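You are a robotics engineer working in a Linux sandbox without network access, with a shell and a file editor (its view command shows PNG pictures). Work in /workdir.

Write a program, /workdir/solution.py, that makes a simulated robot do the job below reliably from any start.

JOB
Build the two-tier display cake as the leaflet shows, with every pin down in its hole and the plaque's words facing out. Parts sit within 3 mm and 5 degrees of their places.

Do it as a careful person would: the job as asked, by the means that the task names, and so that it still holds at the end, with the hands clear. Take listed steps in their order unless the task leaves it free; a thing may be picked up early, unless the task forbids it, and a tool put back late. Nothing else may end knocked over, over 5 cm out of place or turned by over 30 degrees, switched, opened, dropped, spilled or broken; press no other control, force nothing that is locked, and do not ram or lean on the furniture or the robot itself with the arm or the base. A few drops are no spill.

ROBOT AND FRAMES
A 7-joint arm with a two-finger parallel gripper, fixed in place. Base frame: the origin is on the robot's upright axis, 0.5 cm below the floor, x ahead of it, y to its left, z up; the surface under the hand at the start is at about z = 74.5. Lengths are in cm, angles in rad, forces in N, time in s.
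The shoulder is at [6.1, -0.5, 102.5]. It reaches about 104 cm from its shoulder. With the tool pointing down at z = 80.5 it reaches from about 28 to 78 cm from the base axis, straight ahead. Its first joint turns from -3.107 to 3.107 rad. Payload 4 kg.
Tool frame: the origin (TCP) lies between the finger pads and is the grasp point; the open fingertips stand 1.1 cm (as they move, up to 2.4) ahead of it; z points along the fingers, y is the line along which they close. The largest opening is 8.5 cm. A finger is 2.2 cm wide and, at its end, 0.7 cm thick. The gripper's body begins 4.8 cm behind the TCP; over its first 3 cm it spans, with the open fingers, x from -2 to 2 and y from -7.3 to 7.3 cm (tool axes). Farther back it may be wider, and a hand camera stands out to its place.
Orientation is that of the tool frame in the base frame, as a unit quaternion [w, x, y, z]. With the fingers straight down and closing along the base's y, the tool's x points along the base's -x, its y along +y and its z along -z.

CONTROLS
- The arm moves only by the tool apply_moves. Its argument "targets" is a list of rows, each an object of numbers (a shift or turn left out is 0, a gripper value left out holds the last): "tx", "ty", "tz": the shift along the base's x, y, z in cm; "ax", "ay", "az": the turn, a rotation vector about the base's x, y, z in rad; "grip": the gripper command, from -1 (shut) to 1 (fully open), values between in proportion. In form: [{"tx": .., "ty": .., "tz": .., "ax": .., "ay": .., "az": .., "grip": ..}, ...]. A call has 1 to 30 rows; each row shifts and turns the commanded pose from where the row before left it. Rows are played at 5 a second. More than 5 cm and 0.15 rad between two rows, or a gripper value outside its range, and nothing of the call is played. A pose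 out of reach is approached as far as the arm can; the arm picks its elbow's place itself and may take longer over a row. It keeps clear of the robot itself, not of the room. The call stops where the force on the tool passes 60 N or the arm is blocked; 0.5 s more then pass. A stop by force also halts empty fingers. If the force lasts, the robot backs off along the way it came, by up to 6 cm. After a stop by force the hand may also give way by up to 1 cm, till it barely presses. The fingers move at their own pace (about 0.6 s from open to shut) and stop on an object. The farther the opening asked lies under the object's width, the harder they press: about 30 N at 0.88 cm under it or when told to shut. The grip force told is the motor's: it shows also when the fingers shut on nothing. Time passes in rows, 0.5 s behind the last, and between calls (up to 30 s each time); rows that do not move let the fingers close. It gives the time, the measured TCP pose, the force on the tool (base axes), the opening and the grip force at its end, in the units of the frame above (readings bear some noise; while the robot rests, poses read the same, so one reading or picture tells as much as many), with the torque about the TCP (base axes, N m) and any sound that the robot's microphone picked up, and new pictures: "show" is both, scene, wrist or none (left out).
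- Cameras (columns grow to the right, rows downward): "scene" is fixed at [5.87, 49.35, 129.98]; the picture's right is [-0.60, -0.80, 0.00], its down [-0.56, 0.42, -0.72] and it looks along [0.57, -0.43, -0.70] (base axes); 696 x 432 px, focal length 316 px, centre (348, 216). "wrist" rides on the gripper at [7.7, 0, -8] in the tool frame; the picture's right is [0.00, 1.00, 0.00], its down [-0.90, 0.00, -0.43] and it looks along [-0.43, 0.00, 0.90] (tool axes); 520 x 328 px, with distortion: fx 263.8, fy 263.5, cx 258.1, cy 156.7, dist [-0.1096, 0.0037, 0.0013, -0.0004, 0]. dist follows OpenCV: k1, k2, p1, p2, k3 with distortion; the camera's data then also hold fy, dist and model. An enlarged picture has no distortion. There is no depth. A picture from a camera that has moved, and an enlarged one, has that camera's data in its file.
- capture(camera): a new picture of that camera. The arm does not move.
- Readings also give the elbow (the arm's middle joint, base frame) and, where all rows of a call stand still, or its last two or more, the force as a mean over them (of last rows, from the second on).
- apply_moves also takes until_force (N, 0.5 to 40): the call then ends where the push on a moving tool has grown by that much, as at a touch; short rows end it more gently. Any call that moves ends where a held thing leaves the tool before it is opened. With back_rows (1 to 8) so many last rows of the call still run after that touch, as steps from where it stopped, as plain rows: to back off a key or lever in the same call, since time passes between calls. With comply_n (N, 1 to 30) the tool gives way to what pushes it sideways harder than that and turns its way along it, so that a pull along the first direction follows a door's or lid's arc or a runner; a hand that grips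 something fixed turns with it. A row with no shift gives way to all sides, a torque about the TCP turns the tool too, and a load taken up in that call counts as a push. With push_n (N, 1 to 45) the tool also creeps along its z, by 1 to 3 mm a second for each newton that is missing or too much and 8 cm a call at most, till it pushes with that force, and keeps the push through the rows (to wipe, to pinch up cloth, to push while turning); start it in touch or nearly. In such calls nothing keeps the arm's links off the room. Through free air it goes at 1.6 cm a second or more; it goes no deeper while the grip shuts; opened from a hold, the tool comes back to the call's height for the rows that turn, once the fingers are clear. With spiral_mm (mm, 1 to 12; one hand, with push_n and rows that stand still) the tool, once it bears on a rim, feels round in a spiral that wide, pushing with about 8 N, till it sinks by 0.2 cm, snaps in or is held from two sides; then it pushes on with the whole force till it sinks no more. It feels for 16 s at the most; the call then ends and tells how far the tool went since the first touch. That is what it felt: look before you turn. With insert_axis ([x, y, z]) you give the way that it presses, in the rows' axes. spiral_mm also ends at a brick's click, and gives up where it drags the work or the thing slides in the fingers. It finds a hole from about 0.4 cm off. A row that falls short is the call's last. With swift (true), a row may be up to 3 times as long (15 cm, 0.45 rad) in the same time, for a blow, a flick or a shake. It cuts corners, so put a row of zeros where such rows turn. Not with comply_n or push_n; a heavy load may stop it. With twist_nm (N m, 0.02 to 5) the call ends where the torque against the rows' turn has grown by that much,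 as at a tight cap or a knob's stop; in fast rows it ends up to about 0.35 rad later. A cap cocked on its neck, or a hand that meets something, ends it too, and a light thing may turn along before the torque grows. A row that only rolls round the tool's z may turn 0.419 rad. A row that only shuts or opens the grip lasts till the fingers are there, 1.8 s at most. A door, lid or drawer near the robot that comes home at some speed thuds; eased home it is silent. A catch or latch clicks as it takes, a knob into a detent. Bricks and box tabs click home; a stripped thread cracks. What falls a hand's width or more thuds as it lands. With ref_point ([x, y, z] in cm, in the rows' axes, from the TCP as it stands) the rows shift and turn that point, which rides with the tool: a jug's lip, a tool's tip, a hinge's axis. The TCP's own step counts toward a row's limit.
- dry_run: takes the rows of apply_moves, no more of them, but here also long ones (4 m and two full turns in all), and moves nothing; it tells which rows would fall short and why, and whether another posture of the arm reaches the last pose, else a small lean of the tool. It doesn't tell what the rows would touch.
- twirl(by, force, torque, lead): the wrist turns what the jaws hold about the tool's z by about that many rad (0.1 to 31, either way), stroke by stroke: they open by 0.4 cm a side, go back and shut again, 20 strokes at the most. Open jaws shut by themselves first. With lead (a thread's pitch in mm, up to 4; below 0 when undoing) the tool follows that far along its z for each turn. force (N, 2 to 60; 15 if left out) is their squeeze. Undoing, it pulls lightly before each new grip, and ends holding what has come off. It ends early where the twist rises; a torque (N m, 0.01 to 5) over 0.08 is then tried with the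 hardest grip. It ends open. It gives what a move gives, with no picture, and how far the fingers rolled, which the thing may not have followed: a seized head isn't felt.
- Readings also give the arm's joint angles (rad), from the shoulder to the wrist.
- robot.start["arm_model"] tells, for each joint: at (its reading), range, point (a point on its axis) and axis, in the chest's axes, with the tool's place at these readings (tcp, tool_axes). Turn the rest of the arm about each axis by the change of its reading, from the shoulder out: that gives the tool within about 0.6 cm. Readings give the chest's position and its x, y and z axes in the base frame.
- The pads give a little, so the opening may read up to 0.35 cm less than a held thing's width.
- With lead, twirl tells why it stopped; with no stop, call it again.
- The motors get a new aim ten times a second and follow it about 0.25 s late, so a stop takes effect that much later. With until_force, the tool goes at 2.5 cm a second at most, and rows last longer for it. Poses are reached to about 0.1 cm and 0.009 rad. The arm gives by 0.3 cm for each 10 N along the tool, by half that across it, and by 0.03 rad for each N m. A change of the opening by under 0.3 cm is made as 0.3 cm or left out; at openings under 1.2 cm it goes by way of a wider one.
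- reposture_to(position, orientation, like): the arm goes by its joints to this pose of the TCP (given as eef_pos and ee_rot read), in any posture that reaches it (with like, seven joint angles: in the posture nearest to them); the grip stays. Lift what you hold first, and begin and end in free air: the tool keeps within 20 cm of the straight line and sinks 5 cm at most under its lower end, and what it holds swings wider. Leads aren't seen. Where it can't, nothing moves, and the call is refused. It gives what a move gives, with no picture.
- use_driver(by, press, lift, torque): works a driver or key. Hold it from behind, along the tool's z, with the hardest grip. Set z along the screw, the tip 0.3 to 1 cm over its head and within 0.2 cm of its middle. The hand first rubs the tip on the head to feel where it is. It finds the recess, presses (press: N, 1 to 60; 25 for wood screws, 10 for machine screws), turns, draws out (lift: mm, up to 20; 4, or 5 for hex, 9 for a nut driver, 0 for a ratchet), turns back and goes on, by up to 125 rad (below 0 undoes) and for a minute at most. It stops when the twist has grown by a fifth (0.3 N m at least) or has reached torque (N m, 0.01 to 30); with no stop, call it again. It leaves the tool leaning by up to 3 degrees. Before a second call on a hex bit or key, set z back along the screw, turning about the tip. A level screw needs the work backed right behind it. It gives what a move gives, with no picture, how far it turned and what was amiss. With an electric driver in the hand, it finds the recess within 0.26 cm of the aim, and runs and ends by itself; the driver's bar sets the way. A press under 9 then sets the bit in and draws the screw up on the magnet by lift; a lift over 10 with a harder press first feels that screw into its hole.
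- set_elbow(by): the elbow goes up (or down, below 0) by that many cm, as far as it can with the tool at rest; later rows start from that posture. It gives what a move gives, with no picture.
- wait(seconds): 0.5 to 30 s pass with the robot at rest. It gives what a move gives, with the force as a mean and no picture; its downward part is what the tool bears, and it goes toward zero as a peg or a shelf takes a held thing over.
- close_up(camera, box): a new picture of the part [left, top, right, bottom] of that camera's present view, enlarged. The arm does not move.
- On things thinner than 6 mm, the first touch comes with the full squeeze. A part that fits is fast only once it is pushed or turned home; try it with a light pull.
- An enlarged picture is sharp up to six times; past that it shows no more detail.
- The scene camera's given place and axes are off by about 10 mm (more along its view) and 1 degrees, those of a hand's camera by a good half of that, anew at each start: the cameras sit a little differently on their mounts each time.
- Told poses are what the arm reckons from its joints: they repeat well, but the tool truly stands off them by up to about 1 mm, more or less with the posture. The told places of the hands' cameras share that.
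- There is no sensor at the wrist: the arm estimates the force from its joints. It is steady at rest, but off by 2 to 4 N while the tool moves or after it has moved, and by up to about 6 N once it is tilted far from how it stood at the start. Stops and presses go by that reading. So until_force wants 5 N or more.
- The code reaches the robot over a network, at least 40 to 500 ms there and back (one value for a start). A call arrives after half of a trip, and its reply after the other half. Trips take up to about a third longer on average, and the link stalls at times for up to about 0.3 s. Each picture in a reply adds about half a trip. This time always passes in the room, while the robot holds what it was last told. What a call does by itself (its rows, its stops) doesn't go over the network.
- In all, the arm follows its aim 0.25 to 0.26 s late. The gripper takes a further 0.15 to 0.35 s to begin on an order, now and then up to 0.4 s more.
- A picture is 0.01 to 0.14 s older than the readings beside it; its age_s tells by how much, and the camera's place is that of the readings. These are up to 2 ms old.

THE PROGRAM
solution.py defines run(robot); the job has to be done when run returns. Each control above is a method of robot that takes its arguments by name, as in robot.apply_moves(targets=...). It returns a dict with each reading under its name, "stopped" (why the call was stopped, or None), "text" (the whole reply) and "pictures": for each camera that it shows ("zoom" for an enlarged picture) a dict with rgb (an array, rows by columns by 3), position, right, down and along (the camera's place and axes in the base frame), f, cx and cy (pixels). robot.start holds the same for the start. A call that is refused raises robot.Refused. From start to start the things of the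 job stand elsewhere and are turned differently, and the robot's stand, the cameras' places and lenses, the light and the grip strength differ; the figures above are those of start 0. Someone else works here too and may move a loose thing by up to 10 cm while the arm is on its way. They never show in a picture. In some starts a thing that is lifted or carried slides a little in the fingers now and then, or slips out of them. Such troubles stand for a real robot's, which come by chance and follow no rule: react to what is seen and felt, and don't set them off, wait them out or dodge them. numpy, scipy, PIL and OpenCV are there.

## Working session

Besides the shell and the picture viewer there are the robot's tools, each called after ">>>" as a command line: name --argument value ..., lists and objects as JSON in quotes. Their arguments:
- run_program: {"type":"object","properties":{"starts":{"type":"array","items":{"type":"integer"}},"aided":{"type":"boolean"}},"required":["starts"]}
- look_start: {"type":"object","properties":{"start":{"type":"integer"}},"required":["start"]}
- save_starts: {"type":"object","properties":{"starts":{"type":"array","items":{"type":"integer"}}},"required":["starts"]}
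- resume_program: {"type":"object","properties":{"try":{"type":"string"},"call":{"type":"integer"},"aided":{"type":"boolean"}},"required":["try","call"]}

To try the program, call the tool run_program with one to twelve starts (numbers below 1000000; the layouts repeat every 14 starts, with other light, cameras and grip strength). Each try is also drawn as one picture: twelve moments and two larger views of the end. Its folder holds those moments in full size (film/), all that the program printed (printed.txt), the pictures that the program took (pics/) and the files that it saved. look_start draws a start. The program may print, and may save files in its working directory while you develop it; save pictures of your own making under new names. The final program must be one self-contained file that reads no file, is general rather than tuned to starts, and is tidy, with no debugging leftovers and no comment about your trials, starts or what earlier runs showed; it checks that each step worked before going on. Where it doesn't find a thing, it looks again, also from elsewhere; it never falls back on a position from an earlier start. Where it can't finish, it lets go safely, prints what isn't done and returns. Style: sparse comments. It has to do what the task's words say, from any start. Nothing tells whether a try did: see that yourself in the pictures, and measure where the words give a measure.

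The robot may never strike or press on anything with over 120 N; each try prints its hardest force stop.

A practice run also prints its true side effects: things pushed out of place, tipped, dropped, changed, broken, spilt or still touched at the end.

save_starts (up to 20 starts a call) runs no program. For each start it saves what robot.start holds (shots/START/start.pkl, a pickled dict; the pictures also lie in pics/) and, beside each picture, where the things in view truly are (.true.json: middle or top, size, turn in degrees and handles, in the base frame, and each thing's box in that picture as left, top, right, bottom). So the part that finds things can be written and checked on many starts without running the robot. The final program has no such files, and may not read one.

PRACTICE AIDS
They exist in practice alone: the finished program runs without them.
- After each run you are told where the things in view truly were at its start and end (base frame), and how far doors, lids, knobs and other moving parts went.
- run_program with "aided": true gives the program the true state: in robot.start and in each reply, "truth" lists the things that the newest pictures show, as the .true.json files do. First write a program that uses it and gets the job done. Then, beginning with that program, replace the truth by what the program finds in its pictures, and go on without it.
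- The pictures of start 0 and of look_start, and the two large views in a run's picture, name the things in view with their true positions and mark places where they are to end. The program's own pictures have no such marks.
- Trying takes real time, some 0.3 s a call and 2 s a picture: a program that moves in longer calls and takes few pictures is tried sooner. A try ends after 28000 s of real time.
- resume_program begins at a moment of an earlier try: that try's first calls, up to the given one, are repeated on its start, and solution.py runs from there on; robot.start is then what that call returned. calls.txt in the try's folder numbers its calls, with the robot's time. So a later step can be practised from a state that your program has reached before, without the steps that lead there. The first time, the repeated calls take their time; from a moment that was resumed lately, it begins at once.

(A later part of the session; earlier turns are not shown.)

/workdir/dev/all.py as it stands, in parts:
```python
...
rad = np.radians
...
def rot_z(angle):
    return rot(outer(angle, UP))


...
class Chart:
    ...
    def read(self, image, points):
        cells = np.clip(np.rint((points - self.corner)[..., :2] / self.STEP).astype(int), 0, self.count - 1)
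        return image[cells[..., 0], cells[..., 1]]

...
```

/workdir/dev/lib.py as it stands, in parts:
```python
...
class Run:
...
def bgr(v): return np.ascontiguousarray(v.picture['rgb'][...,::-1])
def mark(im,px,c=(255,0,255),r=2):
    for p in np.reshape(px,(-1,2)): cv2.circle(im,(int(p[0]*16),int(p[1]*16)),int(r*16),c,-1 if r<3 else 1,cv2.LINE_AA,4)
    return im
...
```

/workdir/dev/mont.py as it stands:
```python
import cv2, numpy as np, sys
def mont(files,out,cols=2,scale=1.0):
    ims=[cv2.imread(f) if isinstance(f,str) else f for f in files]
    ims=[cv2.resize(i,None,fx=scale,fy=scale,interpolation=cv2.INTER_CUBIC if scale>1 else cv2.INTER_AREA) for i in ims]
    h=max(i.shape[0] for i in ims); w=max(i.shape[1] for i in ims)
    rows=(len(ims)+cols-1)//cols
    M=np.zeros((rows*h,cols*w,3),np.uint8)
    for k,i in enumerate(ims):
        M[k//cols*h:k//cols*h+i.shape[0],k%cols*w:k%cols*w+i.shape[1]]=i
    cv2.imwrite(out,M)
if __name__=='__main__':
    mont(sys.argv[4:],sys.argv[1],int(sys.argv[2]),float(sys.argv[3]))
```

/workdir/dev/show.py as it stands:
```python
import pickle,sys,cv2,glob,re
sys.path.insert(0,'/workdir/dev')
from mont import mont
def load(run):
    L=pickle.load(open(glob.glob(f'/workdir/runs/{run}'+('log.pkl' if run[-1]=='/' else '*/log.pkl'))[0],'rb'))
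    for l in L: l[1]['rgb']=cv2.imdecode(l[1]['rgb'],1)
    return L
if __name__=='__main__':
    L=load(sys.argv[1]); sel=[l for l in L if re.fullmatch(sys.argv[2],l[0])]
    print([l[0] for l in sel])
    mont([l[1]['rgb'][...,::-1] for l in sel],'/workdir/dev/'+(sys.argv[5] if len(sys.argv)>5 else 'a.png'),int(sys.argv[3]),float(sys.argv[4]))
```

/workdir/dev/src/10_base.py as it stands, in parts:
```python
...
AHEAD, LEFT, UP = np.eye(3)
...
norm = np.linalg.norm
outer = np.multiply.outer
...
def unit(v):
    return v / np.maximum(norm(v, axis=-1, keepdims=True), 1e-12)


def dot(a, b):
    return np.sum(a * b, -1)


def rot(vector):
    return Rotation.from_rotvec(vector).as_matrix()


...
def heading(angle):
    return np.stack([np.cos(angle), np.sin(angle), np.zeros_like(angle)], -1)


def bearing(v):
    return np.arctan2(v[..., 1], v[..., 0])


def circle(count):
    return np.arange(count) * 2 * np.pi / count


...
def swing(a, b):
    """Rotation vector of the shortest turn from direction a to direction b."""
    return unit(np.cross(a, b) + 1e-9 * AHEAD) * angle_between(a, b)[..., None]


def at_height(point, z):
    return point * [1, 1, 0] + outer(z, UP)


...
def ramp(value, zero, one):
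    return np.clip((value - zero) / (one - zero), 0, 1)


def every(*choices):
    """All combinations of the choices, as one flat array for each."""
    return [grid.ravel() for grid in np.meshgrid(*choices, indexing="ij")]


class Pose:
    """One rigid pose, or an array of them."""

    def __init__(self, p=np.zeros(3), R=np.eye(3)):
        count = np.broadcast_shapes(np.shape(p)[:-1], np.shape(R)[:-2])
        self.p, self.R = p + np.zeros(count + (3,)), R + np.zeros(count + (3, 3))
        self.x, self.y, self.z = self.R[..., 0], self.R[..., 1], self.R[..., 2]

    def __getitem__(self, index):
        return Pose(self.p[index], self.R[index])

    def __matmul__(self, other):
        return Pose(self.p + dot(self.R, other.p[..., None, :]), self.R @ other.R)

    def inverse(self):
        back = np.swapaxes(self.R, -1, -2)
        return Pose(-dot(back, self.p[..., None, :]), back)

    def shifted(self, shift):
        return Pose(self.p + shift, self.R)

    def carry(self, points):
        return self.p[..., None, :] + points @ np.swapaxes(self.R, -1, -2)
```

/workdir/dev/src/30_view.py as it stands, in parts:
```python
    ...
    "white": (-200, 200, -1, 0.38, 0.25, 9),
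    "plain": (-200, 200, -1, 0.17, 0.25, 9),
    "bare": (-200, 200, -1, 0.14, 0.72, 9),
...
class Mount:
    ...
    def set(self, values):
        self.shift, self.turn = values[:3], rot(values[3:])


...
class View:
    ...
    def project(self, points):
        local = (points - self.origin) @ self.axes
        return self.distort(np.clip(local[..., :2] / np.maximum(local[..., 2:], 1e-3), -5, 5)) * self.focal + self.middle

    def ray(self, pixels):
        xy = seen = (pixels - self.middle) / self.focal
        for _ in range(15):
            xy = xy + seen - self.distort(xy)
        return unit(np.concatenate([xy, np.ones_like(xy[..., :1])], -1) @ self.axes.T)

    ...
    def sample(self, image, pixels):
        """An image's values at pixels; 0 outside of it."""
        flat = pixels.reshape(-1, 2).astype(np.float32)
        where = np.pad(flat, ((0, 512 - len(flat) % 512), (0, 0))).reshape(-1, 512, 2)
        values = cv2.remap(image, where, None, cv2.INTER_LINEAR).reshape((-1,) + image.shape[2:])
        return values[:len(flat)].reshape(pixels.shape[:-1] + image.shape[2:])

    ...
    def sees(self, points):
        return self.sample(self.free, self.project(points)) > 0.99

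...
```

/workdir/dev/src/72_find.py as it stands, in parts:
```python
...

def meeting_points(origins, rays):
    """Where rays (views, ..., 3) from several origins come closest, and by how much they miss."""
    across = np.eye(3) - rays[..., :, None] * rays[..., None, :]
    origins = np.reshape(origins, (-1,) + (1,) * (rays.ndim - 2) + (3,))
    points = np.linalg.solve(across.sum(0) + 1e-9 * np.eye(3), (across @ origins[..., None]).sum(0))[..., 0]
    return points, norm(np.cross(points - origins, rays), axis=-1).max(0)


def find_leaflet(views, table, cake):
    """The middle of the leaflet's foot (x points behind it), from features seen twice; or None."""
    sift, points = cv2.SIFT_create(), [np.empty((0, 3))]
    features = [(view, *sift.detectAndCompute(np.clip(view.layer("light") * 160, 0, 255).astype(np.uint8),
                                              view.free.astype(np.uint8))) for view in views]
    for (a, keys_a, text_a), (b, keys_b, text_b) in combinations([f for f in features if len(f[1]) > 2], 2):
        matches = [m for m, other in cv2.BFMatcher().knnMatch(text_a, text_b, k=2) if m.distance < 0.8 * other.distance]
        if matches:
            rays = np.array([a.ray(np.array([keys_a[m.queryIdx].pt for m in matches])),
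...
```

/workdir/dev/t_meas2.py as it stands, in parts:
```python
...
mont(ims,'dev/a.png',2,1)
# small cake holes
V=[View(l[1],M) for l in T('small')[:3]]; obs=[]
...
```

```bash
cd /workdir
cat > dev/src/40_shape.py <<'E'
# ---------------------------------------------------------------- the parts and their outlines
# A part's frame lies where its pin meets its body, with z up.

PIN_LENGTH = 1.2


@dataclass(eq=False)
class Piece:
    """A convex piece of a part: turned from a profile of (height, radius), or flat with that outline."""
    colour: str
    profile: list
    thickness: float = 0.0

    @cached_property
    def points(self):
        if self.thickness:
            return np.array([[x * self.thickness / 2, y * r, h] for h, r in self.profile for x in (-1, 1) for y in (-1, 1)])
        return np.vstack([at_height(r * heading(circle(40)), h) for h, r in self.profile])

    def radius(self, height):
        return np.interp(height, *np.transpose(self.profile), left=0, right=0)

    def heights(self, count):
        return np.linspace(self.profile[0][0], self.profile[-1][0], 2 * count + 1)[1::2]


@dataclass(eq=False)
class Kind:
    """A kind of part: its pin and other pieces, the height of its middle, and where it is gripped."""
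    name: str
    pieces: list
    middle: float
    grips: tuple

    @property
    def body(self):
        return self.pieces[-1]

    @property
    def round(self):
        return self.middle < 1.4

    @cached_property
    def points(self):
        return np.vstack([piece.points for piece in self.pieces])

    @cached_property
    def reach(self):
        return norm(self.points - self.middle * UP, axis=1).max()

    def centre(self, pose):
        return pose.p + self.middle * pose.z

    def about(self, centre, turn):
        return Pose(centre - self.middle * turn[..., 2], turn)


def pin(radius, tip):
    return Piece("white", [(-PIN_LENGTH, tip), (-0.8, radius), (0, radius)])


def melon_ball(colour):
    profile = [(1.3 + 1.33 * np.sin(a), 1.33 * np.cos(a)) for a in np.linspace(-1.35, 1.55, 21)]
    return Kind(f"{colour} melon ball", [pin(0.19, 0.07), Piece(colour, profile)], 1.3, (1.3,))


PLAQUE = Kind("plaque", [Piece("white", [(-PIN_LENGTH, 1.95), (-0.9, 2.2), (0, 2.2)], 0.25),
                         Piece("red", [(0, 3.58), (3.1, 3.58)], 0.4)], 1.55, (2.2,))
STRAWBERRY = Kind("strawberry", [pin(0.19, 0.07), Piece("red", [
    (0, 0.3), (0.1, 0.62), (0.25, 0.85), (0.5, 1.12), (0.8, 1.27), (1.1, 1.3), (1.5, 1.26), (2.0, 1.1), (2.5, 0.87),
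    (2.95, 0.6), (3.15, 0.42), (3.3, 0.12)])], 1.3, (1.2,))
GREEN_BALL, ORANGE_BALL = melon_ball("green"), melon_ball("orange")
PILLAR = Kind("pillar", [pin(0.4, 0.2), Piece("white", [(0, 1.0), (0.3, 1.0), (0.6, 0.79)]),
                         Piece("white", [(0.6, 0.79), (3.9, 0.79)]),
                         Piece("white", [(3.9, 0.79), (4.7, 1.0), (5.0, 1.0)])], 2.5, (4.8, 2.8))
CANDLE = Kind("candle", [pin(0.19, 0.07), Piece("white", [(0, 0.45), (0.5, 0.68), (0.6, 0.68)]),
                         Piece("blue", [(0.6, 0.39), (5.6, 0.39)])], 3.1, (4.4, 3.0))
SMALL_CAKE = Kind("small cake", [Piece("white", [(-1.0, 4.0), (0, 4.0)]), Piece("white", [(0, 5.8), (0.4, 5.8)]),
                                 Piece("white", [(4.9, 1.0), (6.5, 1.8), (8.8, 0.1)]),
                                 Piece("pink", [(0.4, 5.0), (4.9, 5.0)])], 4.9, (6.5,))


def edge_score(kind, poses, views):
    """For many poses: how clearly the views show the sides of each piece where they would be."""
    total = 0
    for piece in kind.pieces:
        heights = piece.heights(5)
        radius = piece.radius(heights)[:, None]
        margin = min(0.25, 0.6 * radius.max())
        found, looked = 0.5, 3.0
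        for view, side in product(views, (-1, 1)):
            axis = poses.carry(outer(heights, UP))
            sight = unit(view.origin - axis)
            out = side * (poses.y[:, None] if piece.thickness else unit(np.cross(poses.z[:, None], sight)))
            inside, outside = (view.project(axis + (radius + shift) * out) for shift in (-margin, margin))
            a, b = view.sample(view.rgb, inside), view.sample(view.rgb, outside)
            layer = view.layer(piece.colour)
            score = view.sample(layer, inside) * np.tanh(7 * norm(a - b, axis=-1) / (norm(a + b, axis=-1) + 0.3))
            if piece.colour != "white":
                score *= 1 - 0.5 * view.sample(layer, outside)
            shown = view.sample(view.free, inside)
            if piece is not kind.body and kind.round:
                to_body = kind.centre(poses)[:, None] - axis
                shown *= (dot(to_body, sight) < 0) | (norm(np.cross(to_body, sight), axis=-1) > 1.4)
            found, looked = found + (shown * score).sum(1), looked + shown.sum(1)
        total = total + found / looked
    return total / len(kind.pieces)


def outline(kind, pose, view):
    """Visible points of a part's outline: in its frame, with their outward normals and their pieces."""
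    scale = view.scale(kind.centre(pose))
    pixels = [view.project(pose.carry(piece.points)).astype(np.float32) for piece in kind.pieces]
    hulls = [cv2.convexHull(points, returnPoints=False)[:, 0] for points in pixels]
    found = []
    for number, (piece, flat, hull) in enumerate(zip(kind.pieces, pixels, hulls)):
        loop = np.r_[hull, hull[0]]
        steps = np.diff(flat[loop], axis=0)
        way = np.r_[0, np.cumsum(norm(steps, axis=1))]
        at = np.linspace(0, way[-1], int(np.clip(way[-1] / scale / 0.12, 8, 70)), endpoint=False)
        points = np.stack([np.interp(at, way, column) for column in piece.points[loop].T], -1)
        normals = unit(steps[np.searchsorted(way[1:-1], at, "right")] @ [[0, -1], [1, 0]])
        world = pose.carry(points)
        shown = view.sees(world)
        for other, other_flat, other_hull in zip(kind.pieces, pixels, hulls):
            if other is not piece:
                depth = np.array([cv2.pointPolygonTest(other_flat[other_hull], tuple(pixel), True)
                                  for pixel in view.project(world)]) / scale
                in_front = (other.heights(1) - piece.heights(1)) * dot(view.origin - world, pose.z) < 0
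                shown &= (depth < -0.06) | (in_front & (other.colour != piece.colour))
        found.append((points[shown], normals[shown], np.full(shown.sum(), number)))
    return [np.concatenate(column) for column in zip(*found)]


def find_edges(kind, pose, view, reach):
    """The outline's points with the nearest clear edge in the picture for each."""
    points, normals, numbers = outline(kind, pose, view)
    scale = view.scale(kind.centre(pose))
    offsets = np.arange(-int(2 * reach * scale) - 8, int(2 * reach * scale) + 9) / 2
    start = view.project(pose.carry(points))
    rays = start[:, None] + offsets[:, None] * normals[:, None]
    colours = view.sample(view.rgb, rays)
    contrast = norm(colours[:, 8:-4] - colours[:, 4:-8], axis=-1) / (norm(colours, axis=-1).mean(1, keepdims=True) + 0.3)
    match = np.zeros(rays.shape[:2])
    for number, piece in enumerate(kind.pieces):
        match[numbers == number] = view.sample(view.layer(piece.colour), rays[numbers == number])
    tinted = np.array([piece.colour != "white" for piece in kind.pieces])[numbers, None]
    offsets = offsets[6:-6]
    strength = contrast * match[:, :-12] * (1 - 0.6 * tinted * match[:, 12:]) * view.sample(view.free, rays)[:, 12:]
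    crest = (contrast >= np.roll(contrast, 1, 1)) & (contrast >= np.roll(contrast, -1, 1))
    best = np.clip((crest * np.sqrt(strength) * np.exp(-0.5 * (offsets / offsets[-1]) ** 2)).argmax(1), 1, len(offsets) - 2)
    rows = np.arange(len(best))
    before, at, after = (contrast[rows, best + k] for k in (-1, 0, 1))
    shift = offsets[best] + np.clip((after - before) / np.maximum(2 * at - before - after, 1e-6), -1, 1) / 4
    return points, normals, numbers, start + shift[:, None] * normals, ramp(strength[rows, best], 0.012, 0.05)


def fit_outline(kind, pose, views, reaches=(0.4, 0.25, 0.15, 0.1), firm=(1.0, 1.0)):
    """Lays a part's outline onto the views; gives the pose and the share of each piece that fits.

    firm tells by about how much the given place and turn can be off.
    """
    def moved(values):
        return kind.about(kind.centre(pose) + values[:3], rot(values[3:6]) @ pose.R)

    def misses(values):
        now = moved(values)
        return np.concatenate([dot((view.project(now.carry(points)) - seen) / view.scale(pose.p) + slip, normals)
                               for view, slip, (points, normals, _, seen, _) in zip(views, values[6:].reshape(-1, 2), edges)])

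    values = np.zeros(6 + 2 * len(views))
    doubt = np.r_[np.repeat(firm, 3), np.full(2 * len(views), 0.02)]
    for reach in reaches:
        edges = [find_edges(kind, moved(values), view, reach) for view in views]
        numbers, clear = (np.concatenate([edge[k] for edge in edges]) for k in (2, 4))
        slopes = np.transpose([misses(values + step) - misses(values) for step in 1e-3 * np.eye(len(values))]) * 1e3
        for softness in (1, 0.5, 0.3, 0.25):
            miss = misses(values)
            weights = clear / (1 + (miss / (softness * reach)) ** 2) ** 1.5 / 0.04 ** 2
            values = values - np.linalg.solve((slopes.T * weights) @ slopes + np.diag(doubt ** -2),
                                              slopes.T @ (weights * miss) + values / doubt ** 2)
    good = clear * (abs(misses(values)) < 0.06)
    return moved(values), np.array([(good[numbers == k].sum() + 1) / ((numbers == k).sum() + 3)
                                    for k in range(len(kind.pieces))])


def blob_centre(view, colour, near):
    """The pixel at the middle of the fruit-sized patch of a colour that is nearest to a point, or None."""
    scale = view.scale(near)
    step = scale / 8
    small = cv2.resize(view.rgb, None, fx=1 / step, fy=1 / step, interpolation=cv2.INTER_AREA)
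    match = cv2.resize(view.layer(colour), None, fx=1 / step, fy=1 / step, interpolation=cv2.INTER_AREA)
    middles = (view.project(near) + 0.5) / step - 0.5 + np.stack(every(*[np.arange(-18, 19)] * 2), -1)
    inside, outside = (middles[:, None] + 8 * radius * heading(circle(24))[:, :2] for radius in (1.12, 1.55))
    a, b = view.sample(small, inside), view.sample(small, outside)
    edge = np.tanh(6 * norm(a - b, axis=-1) / (norm(a + b, axis=-1) + 0.3))
    filled = view.sample(match, inside)
    score = (filled * edge).mean(1) * filled.mean(1) ** 2
    best = np.argmax(score - 0.008 * norm(middles - middles.mean(0), axis=1))
    return (middles[best] + 0.5) * step - 0.5 if score[best] > 0.25 else None


def best_fit(kind, guesses, views, tries=3):
    """Fits the most promising of many guessed poses; None if none of them fits."""
    score, fits = edge_score(kind, guesses, views), []
    for _ in range(tries):
        guess = guesses[score.argmax()]
        score[(dot(guesses.z, guess.z) > 0.9) & (norm(guesses.p - guess.p, axis=1) < 1.5)] = -1
        pose, shares = fit_outline(kind, guess, views)
        fits.append((shares.mean() + edge_score(kind, pose[None], views)[0], shares, pose))
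    _, shares, pose = max(fits, key=lambda fit: fit[0])
    return pose if shares[-1] > 0.5 and shares.mean() > 0.45 else None


def measure_fruit(kind, near, views):
    pixels = [blob_centre(view, kind.body.colour, near) for view in views]
    seen = [(view.origin, view.ray(pixel)) for view, pixel in zip(views, pixels) if pixel is not None]
    if len(seen) < 2:
        return None
    centre, _ = meeting_points(*np.swapaxes(seen, 0, 1))
    turn = np.arange(2500)
    axes = at_height(heading(2.4 * turn) * np.sqrt(1 - (turn / 1250 - 1) ** 2)[:, None], turn / 1250 - 1)
    return best_fit(kind, kind.about(centre, rot(swing(UP, axes))), views)


E
python3 - <<'E'
p='/workdir/dev/src/72_find.py'; s=open(p).read()
a=s.index('def meeting_points'); b=s.index('def find_leaflet'); m=s[a:b]
open(p,'w').write(s[:a]+s[b:])
p='/workdir/dev/src/10_base.py'; s=open(p).read(); s=s.replace('class Pose:',m+'class Pose:'); open(p,'w').write(s)
E
cat >> dev/lib.py <<'E'
def overlay(kind,pose,v,reach=.1,crop=None):
    im=bgr(v)
    if pose is not None:
        P,N,num,E,w=find_edges(kind,pose,v,reach); mark(im,v.project(pose.carry(P)),(255,0,255),1.2); mark(im,E[w>.5],(0,255,255),.8)
    if crop and pose is not None:
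        c=v.project(kind.centre(pose)); k=crop/2/(kind.reach*1.15*v.scale(kind.centre(pose)))
        im=cv2.warpAffine(im,np.array([[k,0,crop/2-k*c[0]],[0,k,crop/2-k*c[1]]]),(crop,crop))
    elif crop: im=cv2.resize(im[:,96:424],(crop,crop))
    return im
def tilt(p): return round(float(np.degrees(np.arccos(np.clip(p.z[2],-1,1)))),1)
E
cat > dev/t1.py <<'E'
from lib import *
print([t for l in Run('013_start29').L for t in l[5] if 'plaque' in t['name']][0])
r=Run('009_start15'); r.M.set(np.load('dev/cal15.npy')[:6]); ims=[]
print([l[0] for l in r.L])
for i0,kind,P in ((4,STRAWBERRY,[49.8,5.4,75.1]),(8,GREEN_BALL,[48.1,-6.4,75.1]),(12,GREEN_BALL,[70.4,0.2,75.1])):
    V=[r.view(i0+k) for k in range(4)]; P=np.array(P)
    for sel in ((0,1),(0,2),(1,3),(2,3),(0,1,2,3)):
        t=time.time(); W=[V[k] for k in sel]; p=measure_fruit(kind,P,W)
        print(kind.name,sel,None if p is None else (kind.centre(p),tilt(p),np.degrees(bearing(p.z)).round(1),fit_outline(kind,p,W)[1]),round(time.time()-t,2))
    ims+=[overlay(kind,p,v,crop=330) for v in V]
V=[r.view(k) for k in range(4)]
x,y,a=every(np.arange(-1.5,1.6,.3),np.arange(-1.5,1.6,.3),circle(60)); t=time.time()
p=best_fit(PILLAR,PILLAR.about(np.c_[x+8.3,y-63.2,0*x+74.85],rot(swing(UP,heading(a)))),V[:2]); print(PILLAR.centre(p),tilt(p),fit_outline(PILLAR,p,V)[1],time.time()-t)
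ims+=[overlay(PILLAR,p,v,crop=330) for v in V]
out(ims,4)
E
python3 dev/t1.py
```

```text
{'name': 'birthday plaque', 'centre': [25.7, -67.5, 77.2], 'size': [7.2, 0.3, 4.3], 'yaw': -151.0, 'tilt': 0, 'foot_top_z': [75.1, 79.4]}
['pil', 'pil', 'pil', 'pil', 'straw', 'straw', 'straw', 'straw', 'ball', 'ball', 'ball', 'ball', 'ball', 'ball', 'ball', 'ball']
strawberry (0, 1) (array([49.76,  5.76, 75.2 ]), 110.4, np.float64(99.2), array([0.93, 0.76])) 0.17
strawberry (0, 2) (array([49.73,  5.73, 75.19]), 111.0, np.float64(99.6), array([0.85, 0.74])) 0.16
strawberry (1, 3) None 0.12
strawberry (2, 3) (array([49.74,  5.77, 75.08]), 107.0, np.float64(99.5), array([0.82, 0.27])) 0.13
strawberry (0, 1, 2, 3) (array([49.73,  5.76, 75.11]), 109.8, np.float64(99.5), array([0.87, 0.75])) 0.28
green melon ball (0, 1) (array([48.66, -6.59, 75.25]), 61.5, np.float64(-20.3), array([0.84, 0.99])) 0.15
green melon ball (0, 2) (array([48.64, -6.6 , 75.27]), 62.2, np.float64(-20.1), array([0.9 , 0.99])) 0.15
green melon ball (1, 3) (array([48.68, -6.59, 75.26]), 62.1, np.float64(-21.3), array([0.87, 0.99])) 0.16
green melon ball (2, 3) (array([48.66, -6.59, 75.25]), 61.6, np.float64(-20.9), array([0.9 , 0.99])) 0.15
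green melon ball (0, 1, 2, 3) (array([48.66, -6.59, 75.25]), 61.6, np.float64(-20.5), array([0.89, 0.99])) 0.3
green melon ball (0, 1) None 0.01
green melon ball (0, 2) None 0.01
green melon ball (1, 3) None 0.01
green melon ball (2, 3) None 0.01
green melon ball (0, 1, 2, 3) None 0.02
[  7.41 -64.06  74.59] 94.1 [0.83 0.34 0.91 0.96] 0.42116475105285645
```

View /workdir/dev/a.png

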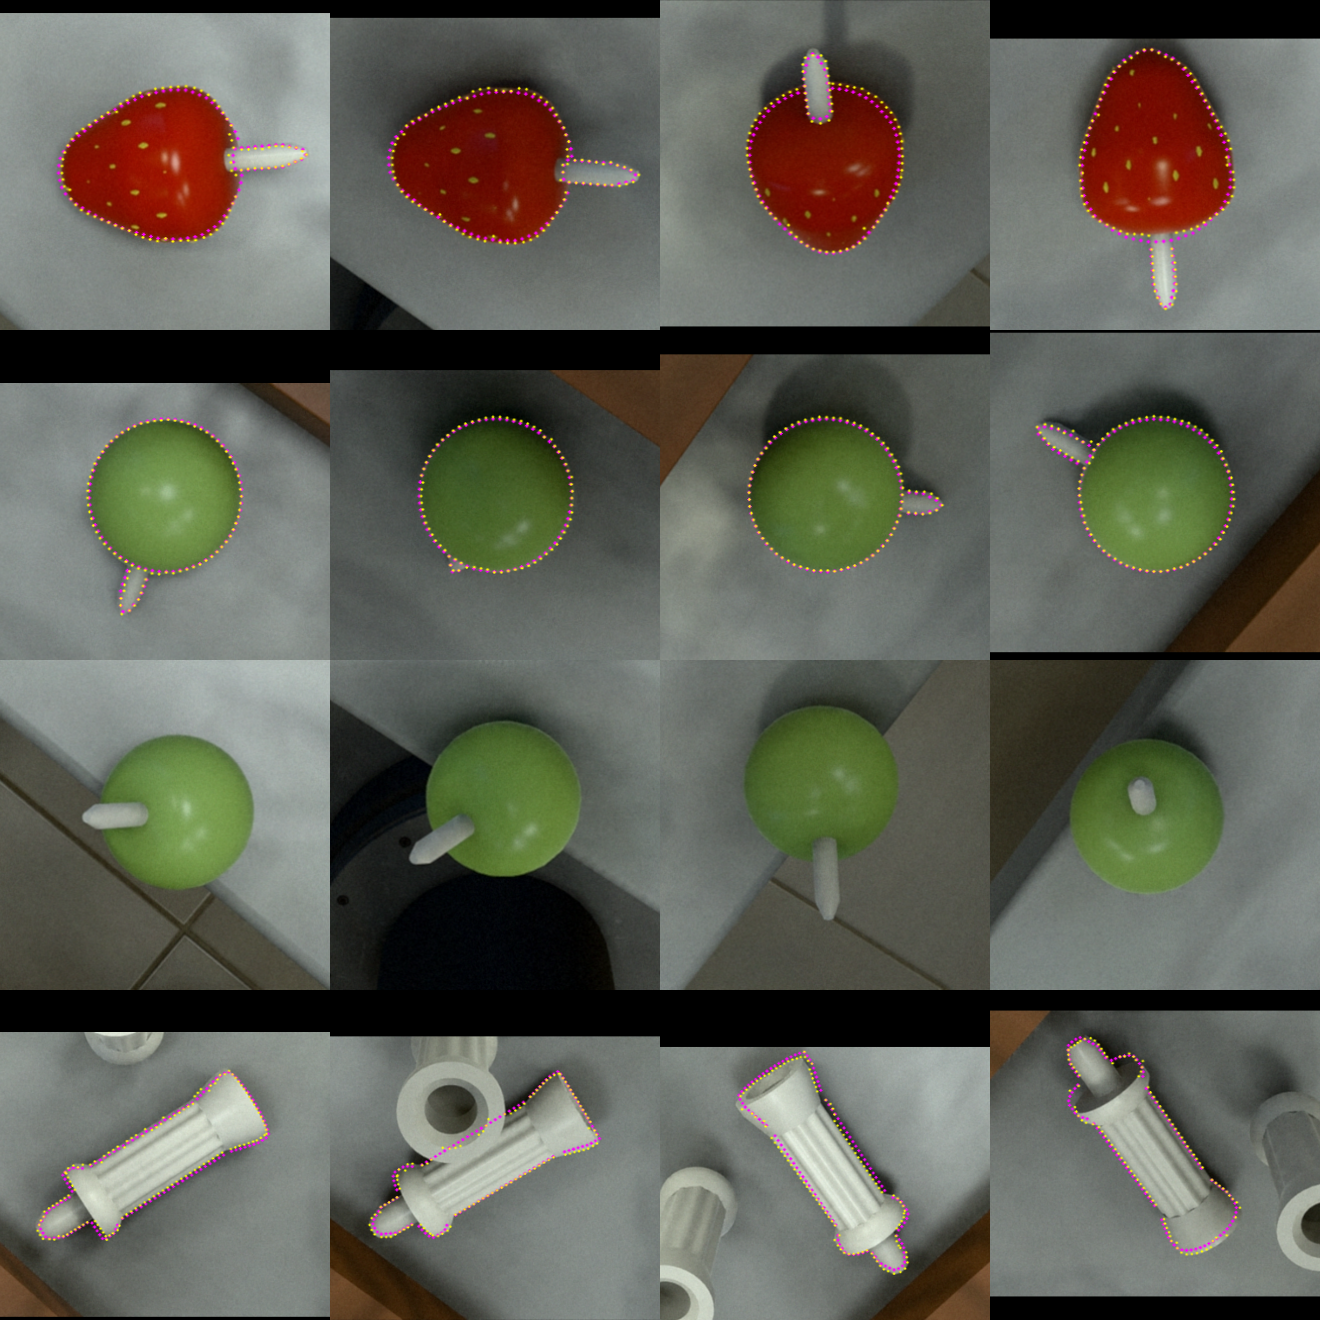

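```bash
cd /workdir; cat >> dev/lib.py <<'E'
def learn(make,x0,cases,rounds=4,sig=.3):
    """cases: list of [pose, views]; fits shape parameters by tangent planes"""
    x=np.array(x0,float)
    for it in range(rounds):
        kind=make(x); obs=[]
        for ci,c in enumerate(cases):
            for v in c[1]:
                P,N,num,E,w=find_edges(kind,c[0],v,.22 if it<2 else .12); T=N@[[0,1],[-1,0]]
                n=unit(np.cross(v.ray(E-T),v.ray(E+T))); n*=np.sign(dot(n,v.ray(E+N)-v.ray(E)))[:,None]; obs.append((ci,v.origin,n,num,w))
        nx=len(x); nc=len(cases)
        def res(z):
            k=make(z[:nx]); o=[]; D=z[nx:nx+6*nc].reshape(-1,6); S=z[nx+6*nc:].reshape(-1,3)
            for (ci,O,n,num,w),s in zip(obs,S):
                p=Pose(cases[ci][0].p+D[ci,:3],rot(D[ci,3:])@cases[ci][0].R)
                for j,pc in enumerate(k.pieces): o.append(((p.carry(pc.points)-O+s)@n[num==j].T).max(0)*w[num==j])
            return np.concatenate(o+[(z[:nx]-x0)*.03/sig,D.ravel()*.03,S.ravel()*1.5])
        r=least_squares(res,np.r_[x,np.zeros(6*nc+3*len(obs))],loss='cauchy',f_scale=.03,diff_step=None,max_nfev=15); x=r.x[:nx]; D=r.x[nx:nx+6*nc].reshape(-1,6)
        for c,d in zip(cases,D): c[0]=Pose(c[0].p+d[:3],rot(d[3:])@c[0].R)
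    print(x.round(3).tolist(),np.median(abs(r.fun)).round(4),[(c[0].p,tilt(c[0])) for c in cases]); return make(x)
E
cat > dev/t1.py <<'E'
from lib import *
r=Run('009_start15'); r.M.set(np.load('dev/cal15.npy')[:6]); ims=[]; print(np.load('dev/cal15.npy')[8]-7.8)
VV=lambda i:[r.view(i+k) for k in range(4)]
C=[[measure_fruit(GREEN_BALL,np.array(P),VV(i)),VV(i)] for i,P in ((8,[48.1,-6.4,75.1]),(12,[41.8,.7,75.1]))]
def ball(x): return Kind('b',[Piece('white',[(-1.2,x[3]),(x[4],x[2]),(0,x[2])]),Piece('green',[(x[0]+x[1]*np.sin(a),x[5]*np.cos(a)) for a in np.linspace(-1.35,1.55,21)])],1.3,())
learn(ball,[1.3,1.33,.19,.07,-.8,1.33],C)
H=[.1,.2,.35,.55,.8,1.1,1.5,2,2.5,2.9,3.15]
def straw(x): return Kind('b',[Piece('white',[(-1.2,.07),(-.85,.2),(0.1,.2)]),Piece('red',[(x[-2],.4)]+list(zip(H[1:],x))+[(x[-1],.12)])],1.3,())
C=[[measure_fruit(STRAWBERRY,np.array([49.8,5.4,75.1]),VV(4)),VV(4)]]
k=learn(straw,[.8,1,1.18,1.3,1.34,1.3,1.12,.88,.64,.42,.08,3.3],C); ims+=[overlay(k,C[0][0],v,crop=250) for v in VV(4)]
def pil(x): return Kind('p',[Piece('white',[(-1.2,x[0]),(x[1],x[2]),(x[3],x[2])]),Piece('white',[(x[3],x[4]),(x[5],x[4]),(x[6],x[7])]),Piece('white',[(x[6],x[7]),(x[8],x[7])]),Piece('white',[(x[8],x[7]),(x[9],x[10]),(x[11],x[10])])],2.5,())
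p,_=fit_outline(PILLAR,PILLAR.about(np.array([7.41,-64.06,74.85]),rot(swing(UP,heading(rad(215.))))),VV(0)); C=[[p,VV(0)]]
k=learn(pil,[.2,-.8,.4,0,1,.3,.6,.79,3.9,4.7,1,5],C); ims+=[overlay(k,C[0][0],v,crop=250) for v in VV(0)]
r=Run('010_start14'); x=np.load('dev/cal14.npy'); r.M.set(x[:6]); zt=x[8]-7.8; print(zt,[(i,l[0],'dist' in l[1]) for i,l in enumerate(r.L[:26])])
V=[r.view(i) for i in range(26)]; ims+=[cv2.resize(bgr(V[i]),(250,158)) for i in (0,1,2,3,4,5,8,9,10,11,12,15,16,17,20,21,22,23,24,25)]
out(ims,7)
E
python3 dev/t1.py
```

```text
73.8497695083962
[1.212, 1.344, 0.204, 0.154, -0.953, 1.345] 0.0064 [(array([47.66, -6.21, 74.59]), 60.7), (array([41.71,  1.12, 76.07]), 144.8)]
[0.787, 1.018, 1.257, 1.334, 1.335, 1.31, 1.124, 0.869, 0.686, 0.314, 0.12, 3.259] 0.0086 [(array([49.93,  4.57, 75.52]), 110.8)]
[0.262, -0.827, 0.405, 0.535, 1.0, 0.191, 0.653, 0.766, 3.855, 4.706, 1.0, 5.006] 0.007 [(array([  9.54, -62.68,  74.87]), 91.0)]
74.74938987665134 [(0, 'x', True), (1, 'plq', False), (2, 'plq', False), (3, 'plq', False), (4, 'hand', True), (5, 'hand', False), (6, 'plq', False), (7, 'plq', False), (8, 'hand', False), (9, 'cand', False), (10, 'cand', False), (11, 'hand', True), (12, 'hand', False), (13, 'cand', False), (14, 'cand', False), (15, 'hand', False), (16, 'hand', True), (17, 'hand', False), (18, 'pil', False), (19, 'pil', False), (20, 'hand', False), (21, 'small', False), (22, 'small', False), (23, 'small', False), (24, 'hand', True), (25, 'hand', False)]
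```

View /workdir/dev/a.png

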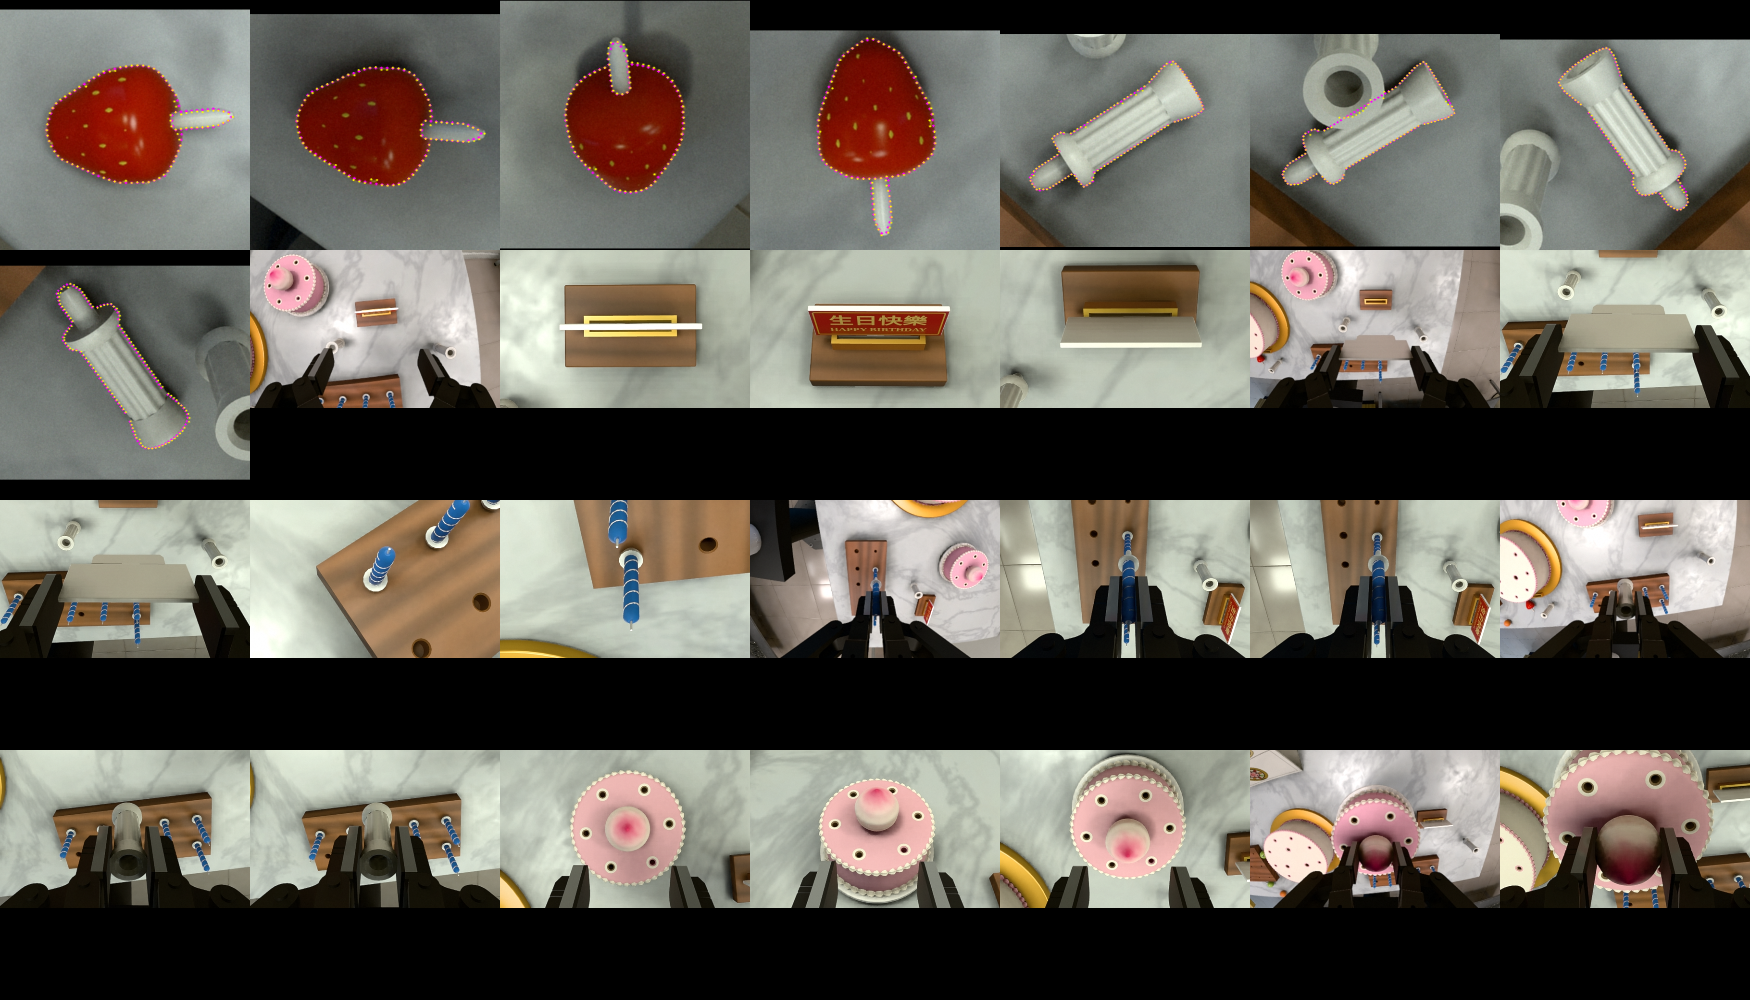

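```bash
cd /workdir; python3 - <<'E'
p='/workdir/dev/src/40_shape.py'; s=open(p).read()
a=s.index('def pin('); b=s.index('def edge_score')
s=s[:a]+'''def melon_ball(colour):
    profile = [(1.25 + 1.35 * np.sin(a), 1.35 * np.cos(a)) for a in np.linspace(-1.35, 1.55, 21)]
    return Kind(f"{colour} melon ball", [THIN_PIN, Piece(colour, profile)], 1.25, (1.25,))


THIN_PIN = Piece("white", [(-PIN_LENGTH, 0.12), (-0.87, 0.2), (0, 0.2)])
PLAQUE = Kind("plaque", [Piece("white", [(-PIN_LENGTH, 1.98), (-0.85, 2.2), (0, 2.2)], 0.3),
                         Piece("any", [(0, 3.6), (3.1, 3.6)], 0.3)], 1.55, (2.0,))
STRAWBERRY = Kind("strawberry", [THIN_PIN, Piece("red", [
    (0.1, 0.4), (0.2, 0.79), (0.35, 1.03), (0.55, 1.23), (0.8, 1.33), (1.1, 1.345), (1.5, 1.3), (2.0, 1.12),
    (2.5, 0.88), (2.9, 0.66), (3.15, 0.36), (3.28, 0.1)])], 1.3, (1.15,))
GREEN_BALL, ORANGE_BALL = melon_ball("green"), melon_ball("orange")
PILLAR = Kind("pillar", [Piece("white", [(-PIN_LENGTH, 0.26), (-0.83, 0.4), (0, 0.4)]),
                         Piece("white", [(0, 1.0), (0.3, 1.0), (0.65, 0.77)]),
                         Piece("white", [(0.65, 0.77), (3.85, 0.77)]),
                         Piece("white", [(3.85, 0.77), (4.7, 1.0), (5.0, 1.0)])], 2.5, (4.8, 2.3))
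CANDLE = Kind("candle", [THIN_PIN, Piece("white", [(0, 0.45), (0.5, 0.68), (0.6, 0.68)]),
                         Piece("blue", [(0.6, 0.39), (5.6, 0.39)])], 3.1, (4.3, 2.8))
SMALL_CAKE = Kind("small cake", [Piece("white", [(-PIN_LENGTH, 4.0), (0, 4.0)]), Piece("white", [(0, 5.8), (0.4, 5.8)]),
                                 Piece("pink", [(0.4, 5.1), (4.7, 5.1)]),
                                 Piece("any", [(4.7, 1.0), (6.3, 1.8), (8.6, 0.1)])], 4.7, (6.3,))


'''+s[b:]
s=s.replace('''    def radius(self, height):''','''    @property
    def tinted(self):
        return self.colour not in ("white", "any")

    def radius(self, height):''')
s=s.replace('if piece.colour != "white":','if piece.tinted:').replace('[piece.colour != "white" for piece','[piece.tinted for piece')
s=s.replace("(in_front & (other.colour != piece.colour))","(in_front & (other.tinted != piece.tinted))")
open(p,'w').write(s)
p='/workdir/dev/src/30_view.py'; s=open(p).read()
s=s.replace('''    "plain":''','''    "any": (-200, 200, -1, 2, 0.1, 9),
    "plain":''')
open(p,'w').write(s)
E
cat > dev/t1.py <<'E'
from lib import *
r=Run('010_start14'); x=np.load('dev/cal14.npy'); r.M.set(x[:6]); zt=x[8]-7.8
V=[r.view(i) for i in (9,10)]; x,y=every(np.arange(-1,1,.15),np.arange(-1,1,.15))
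p=best_fit(CANDLE,Pose(np.c_[x+43.2,y+1.2,0*x+zt+2]),V); print(p.p-UP*zt,tilt(p))
def cand(x): return Kind('c',[Piece('white',[(0,.45),(x[0],x[1]),(x[0]+.1,x[1])]),Piece('blue',[(x[0]+.1,x[2]),(x[3],x[2]),(x[4],x[5])])],3.1,())
C=[[Pose(at_height(p.p,zt+2)),V]]; k=learn(cand,[.5,.68,.39,5.3,5.6,.2],C); ims=[overlay(k,C[0][0],v,crop=320) for v in V]
V=[r.view(i) for i in (1,2,3)]; p,q=fit_outline(PLAQUE,Pose(np.array([61.18,-14.2,zt+2.4]),rot_z(rad(-174.6))),V); print(p.p-UP*zt,tilt(p),q); ims+=[overlay(PLAQUE,p,v,crop=320) for v in V[1:]]
for s,yaw in ((28,-171),(35,-221),(39,-76),(34,35)):
    r=Run(f'013_start{s}'); a=bearing(r.cake.x); a+=np.round((rad(yaw)-a)/rad(120))*rad(120); c=Pose(at_height(r.cake.p,r.table),rot_z(a))
    V=[r.view(i) for i in range(2,16)]; V=[v for v in V if (v.origin-c.p)@c.x>7 and v.sees((c.p+11*c.x)[None])[0]]
    U,W=np.meshgrid(np.arange(-3.2,3.2,.02),np.arange(9.4,12.6,.02)); best=[]
    for z in np.arange(.8,2.2,.1):
        G=c.carry(np.stack([W,U,0*U+z],-1)); I=np.array([v.sample(v.layer('light'),v.project(G)) for v in V]); best.append((I[:,55:100,55:265].std(0).mean(),z,I.mean(0)))
    _,z,I=min(best,key=lambda b:b[0]); I=best[8][2]; pr=I[:,80:240].mean(1); print(s,len(V),round(z,2),9.4+.02*(45+pr[45:110].argmin()),pr[40:115:5]); ims.append(cv2.cvtColor(np.clip(I*190,0,255).astype(np.uint8),8))
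out(ims,4)
E
python3 dev/t1.py
```

```text
Traceback (most recent call last):
  File "/workdir/dev/t1.py", line 4, in <module>
    p=best_fit(CANDLE,Pose(np.c_[x+43.2,y+1.2,0*x+zt+2]),V); print(p.p-UP*zt,tilt(p))
                                                                   ^^^
AttributeError: 'NoneType' object has no attribute 'p'
```

View /workdir/dev/a.png

```text
The path /workdir/dev/a.png does not exist. Please provide a valid path.
```

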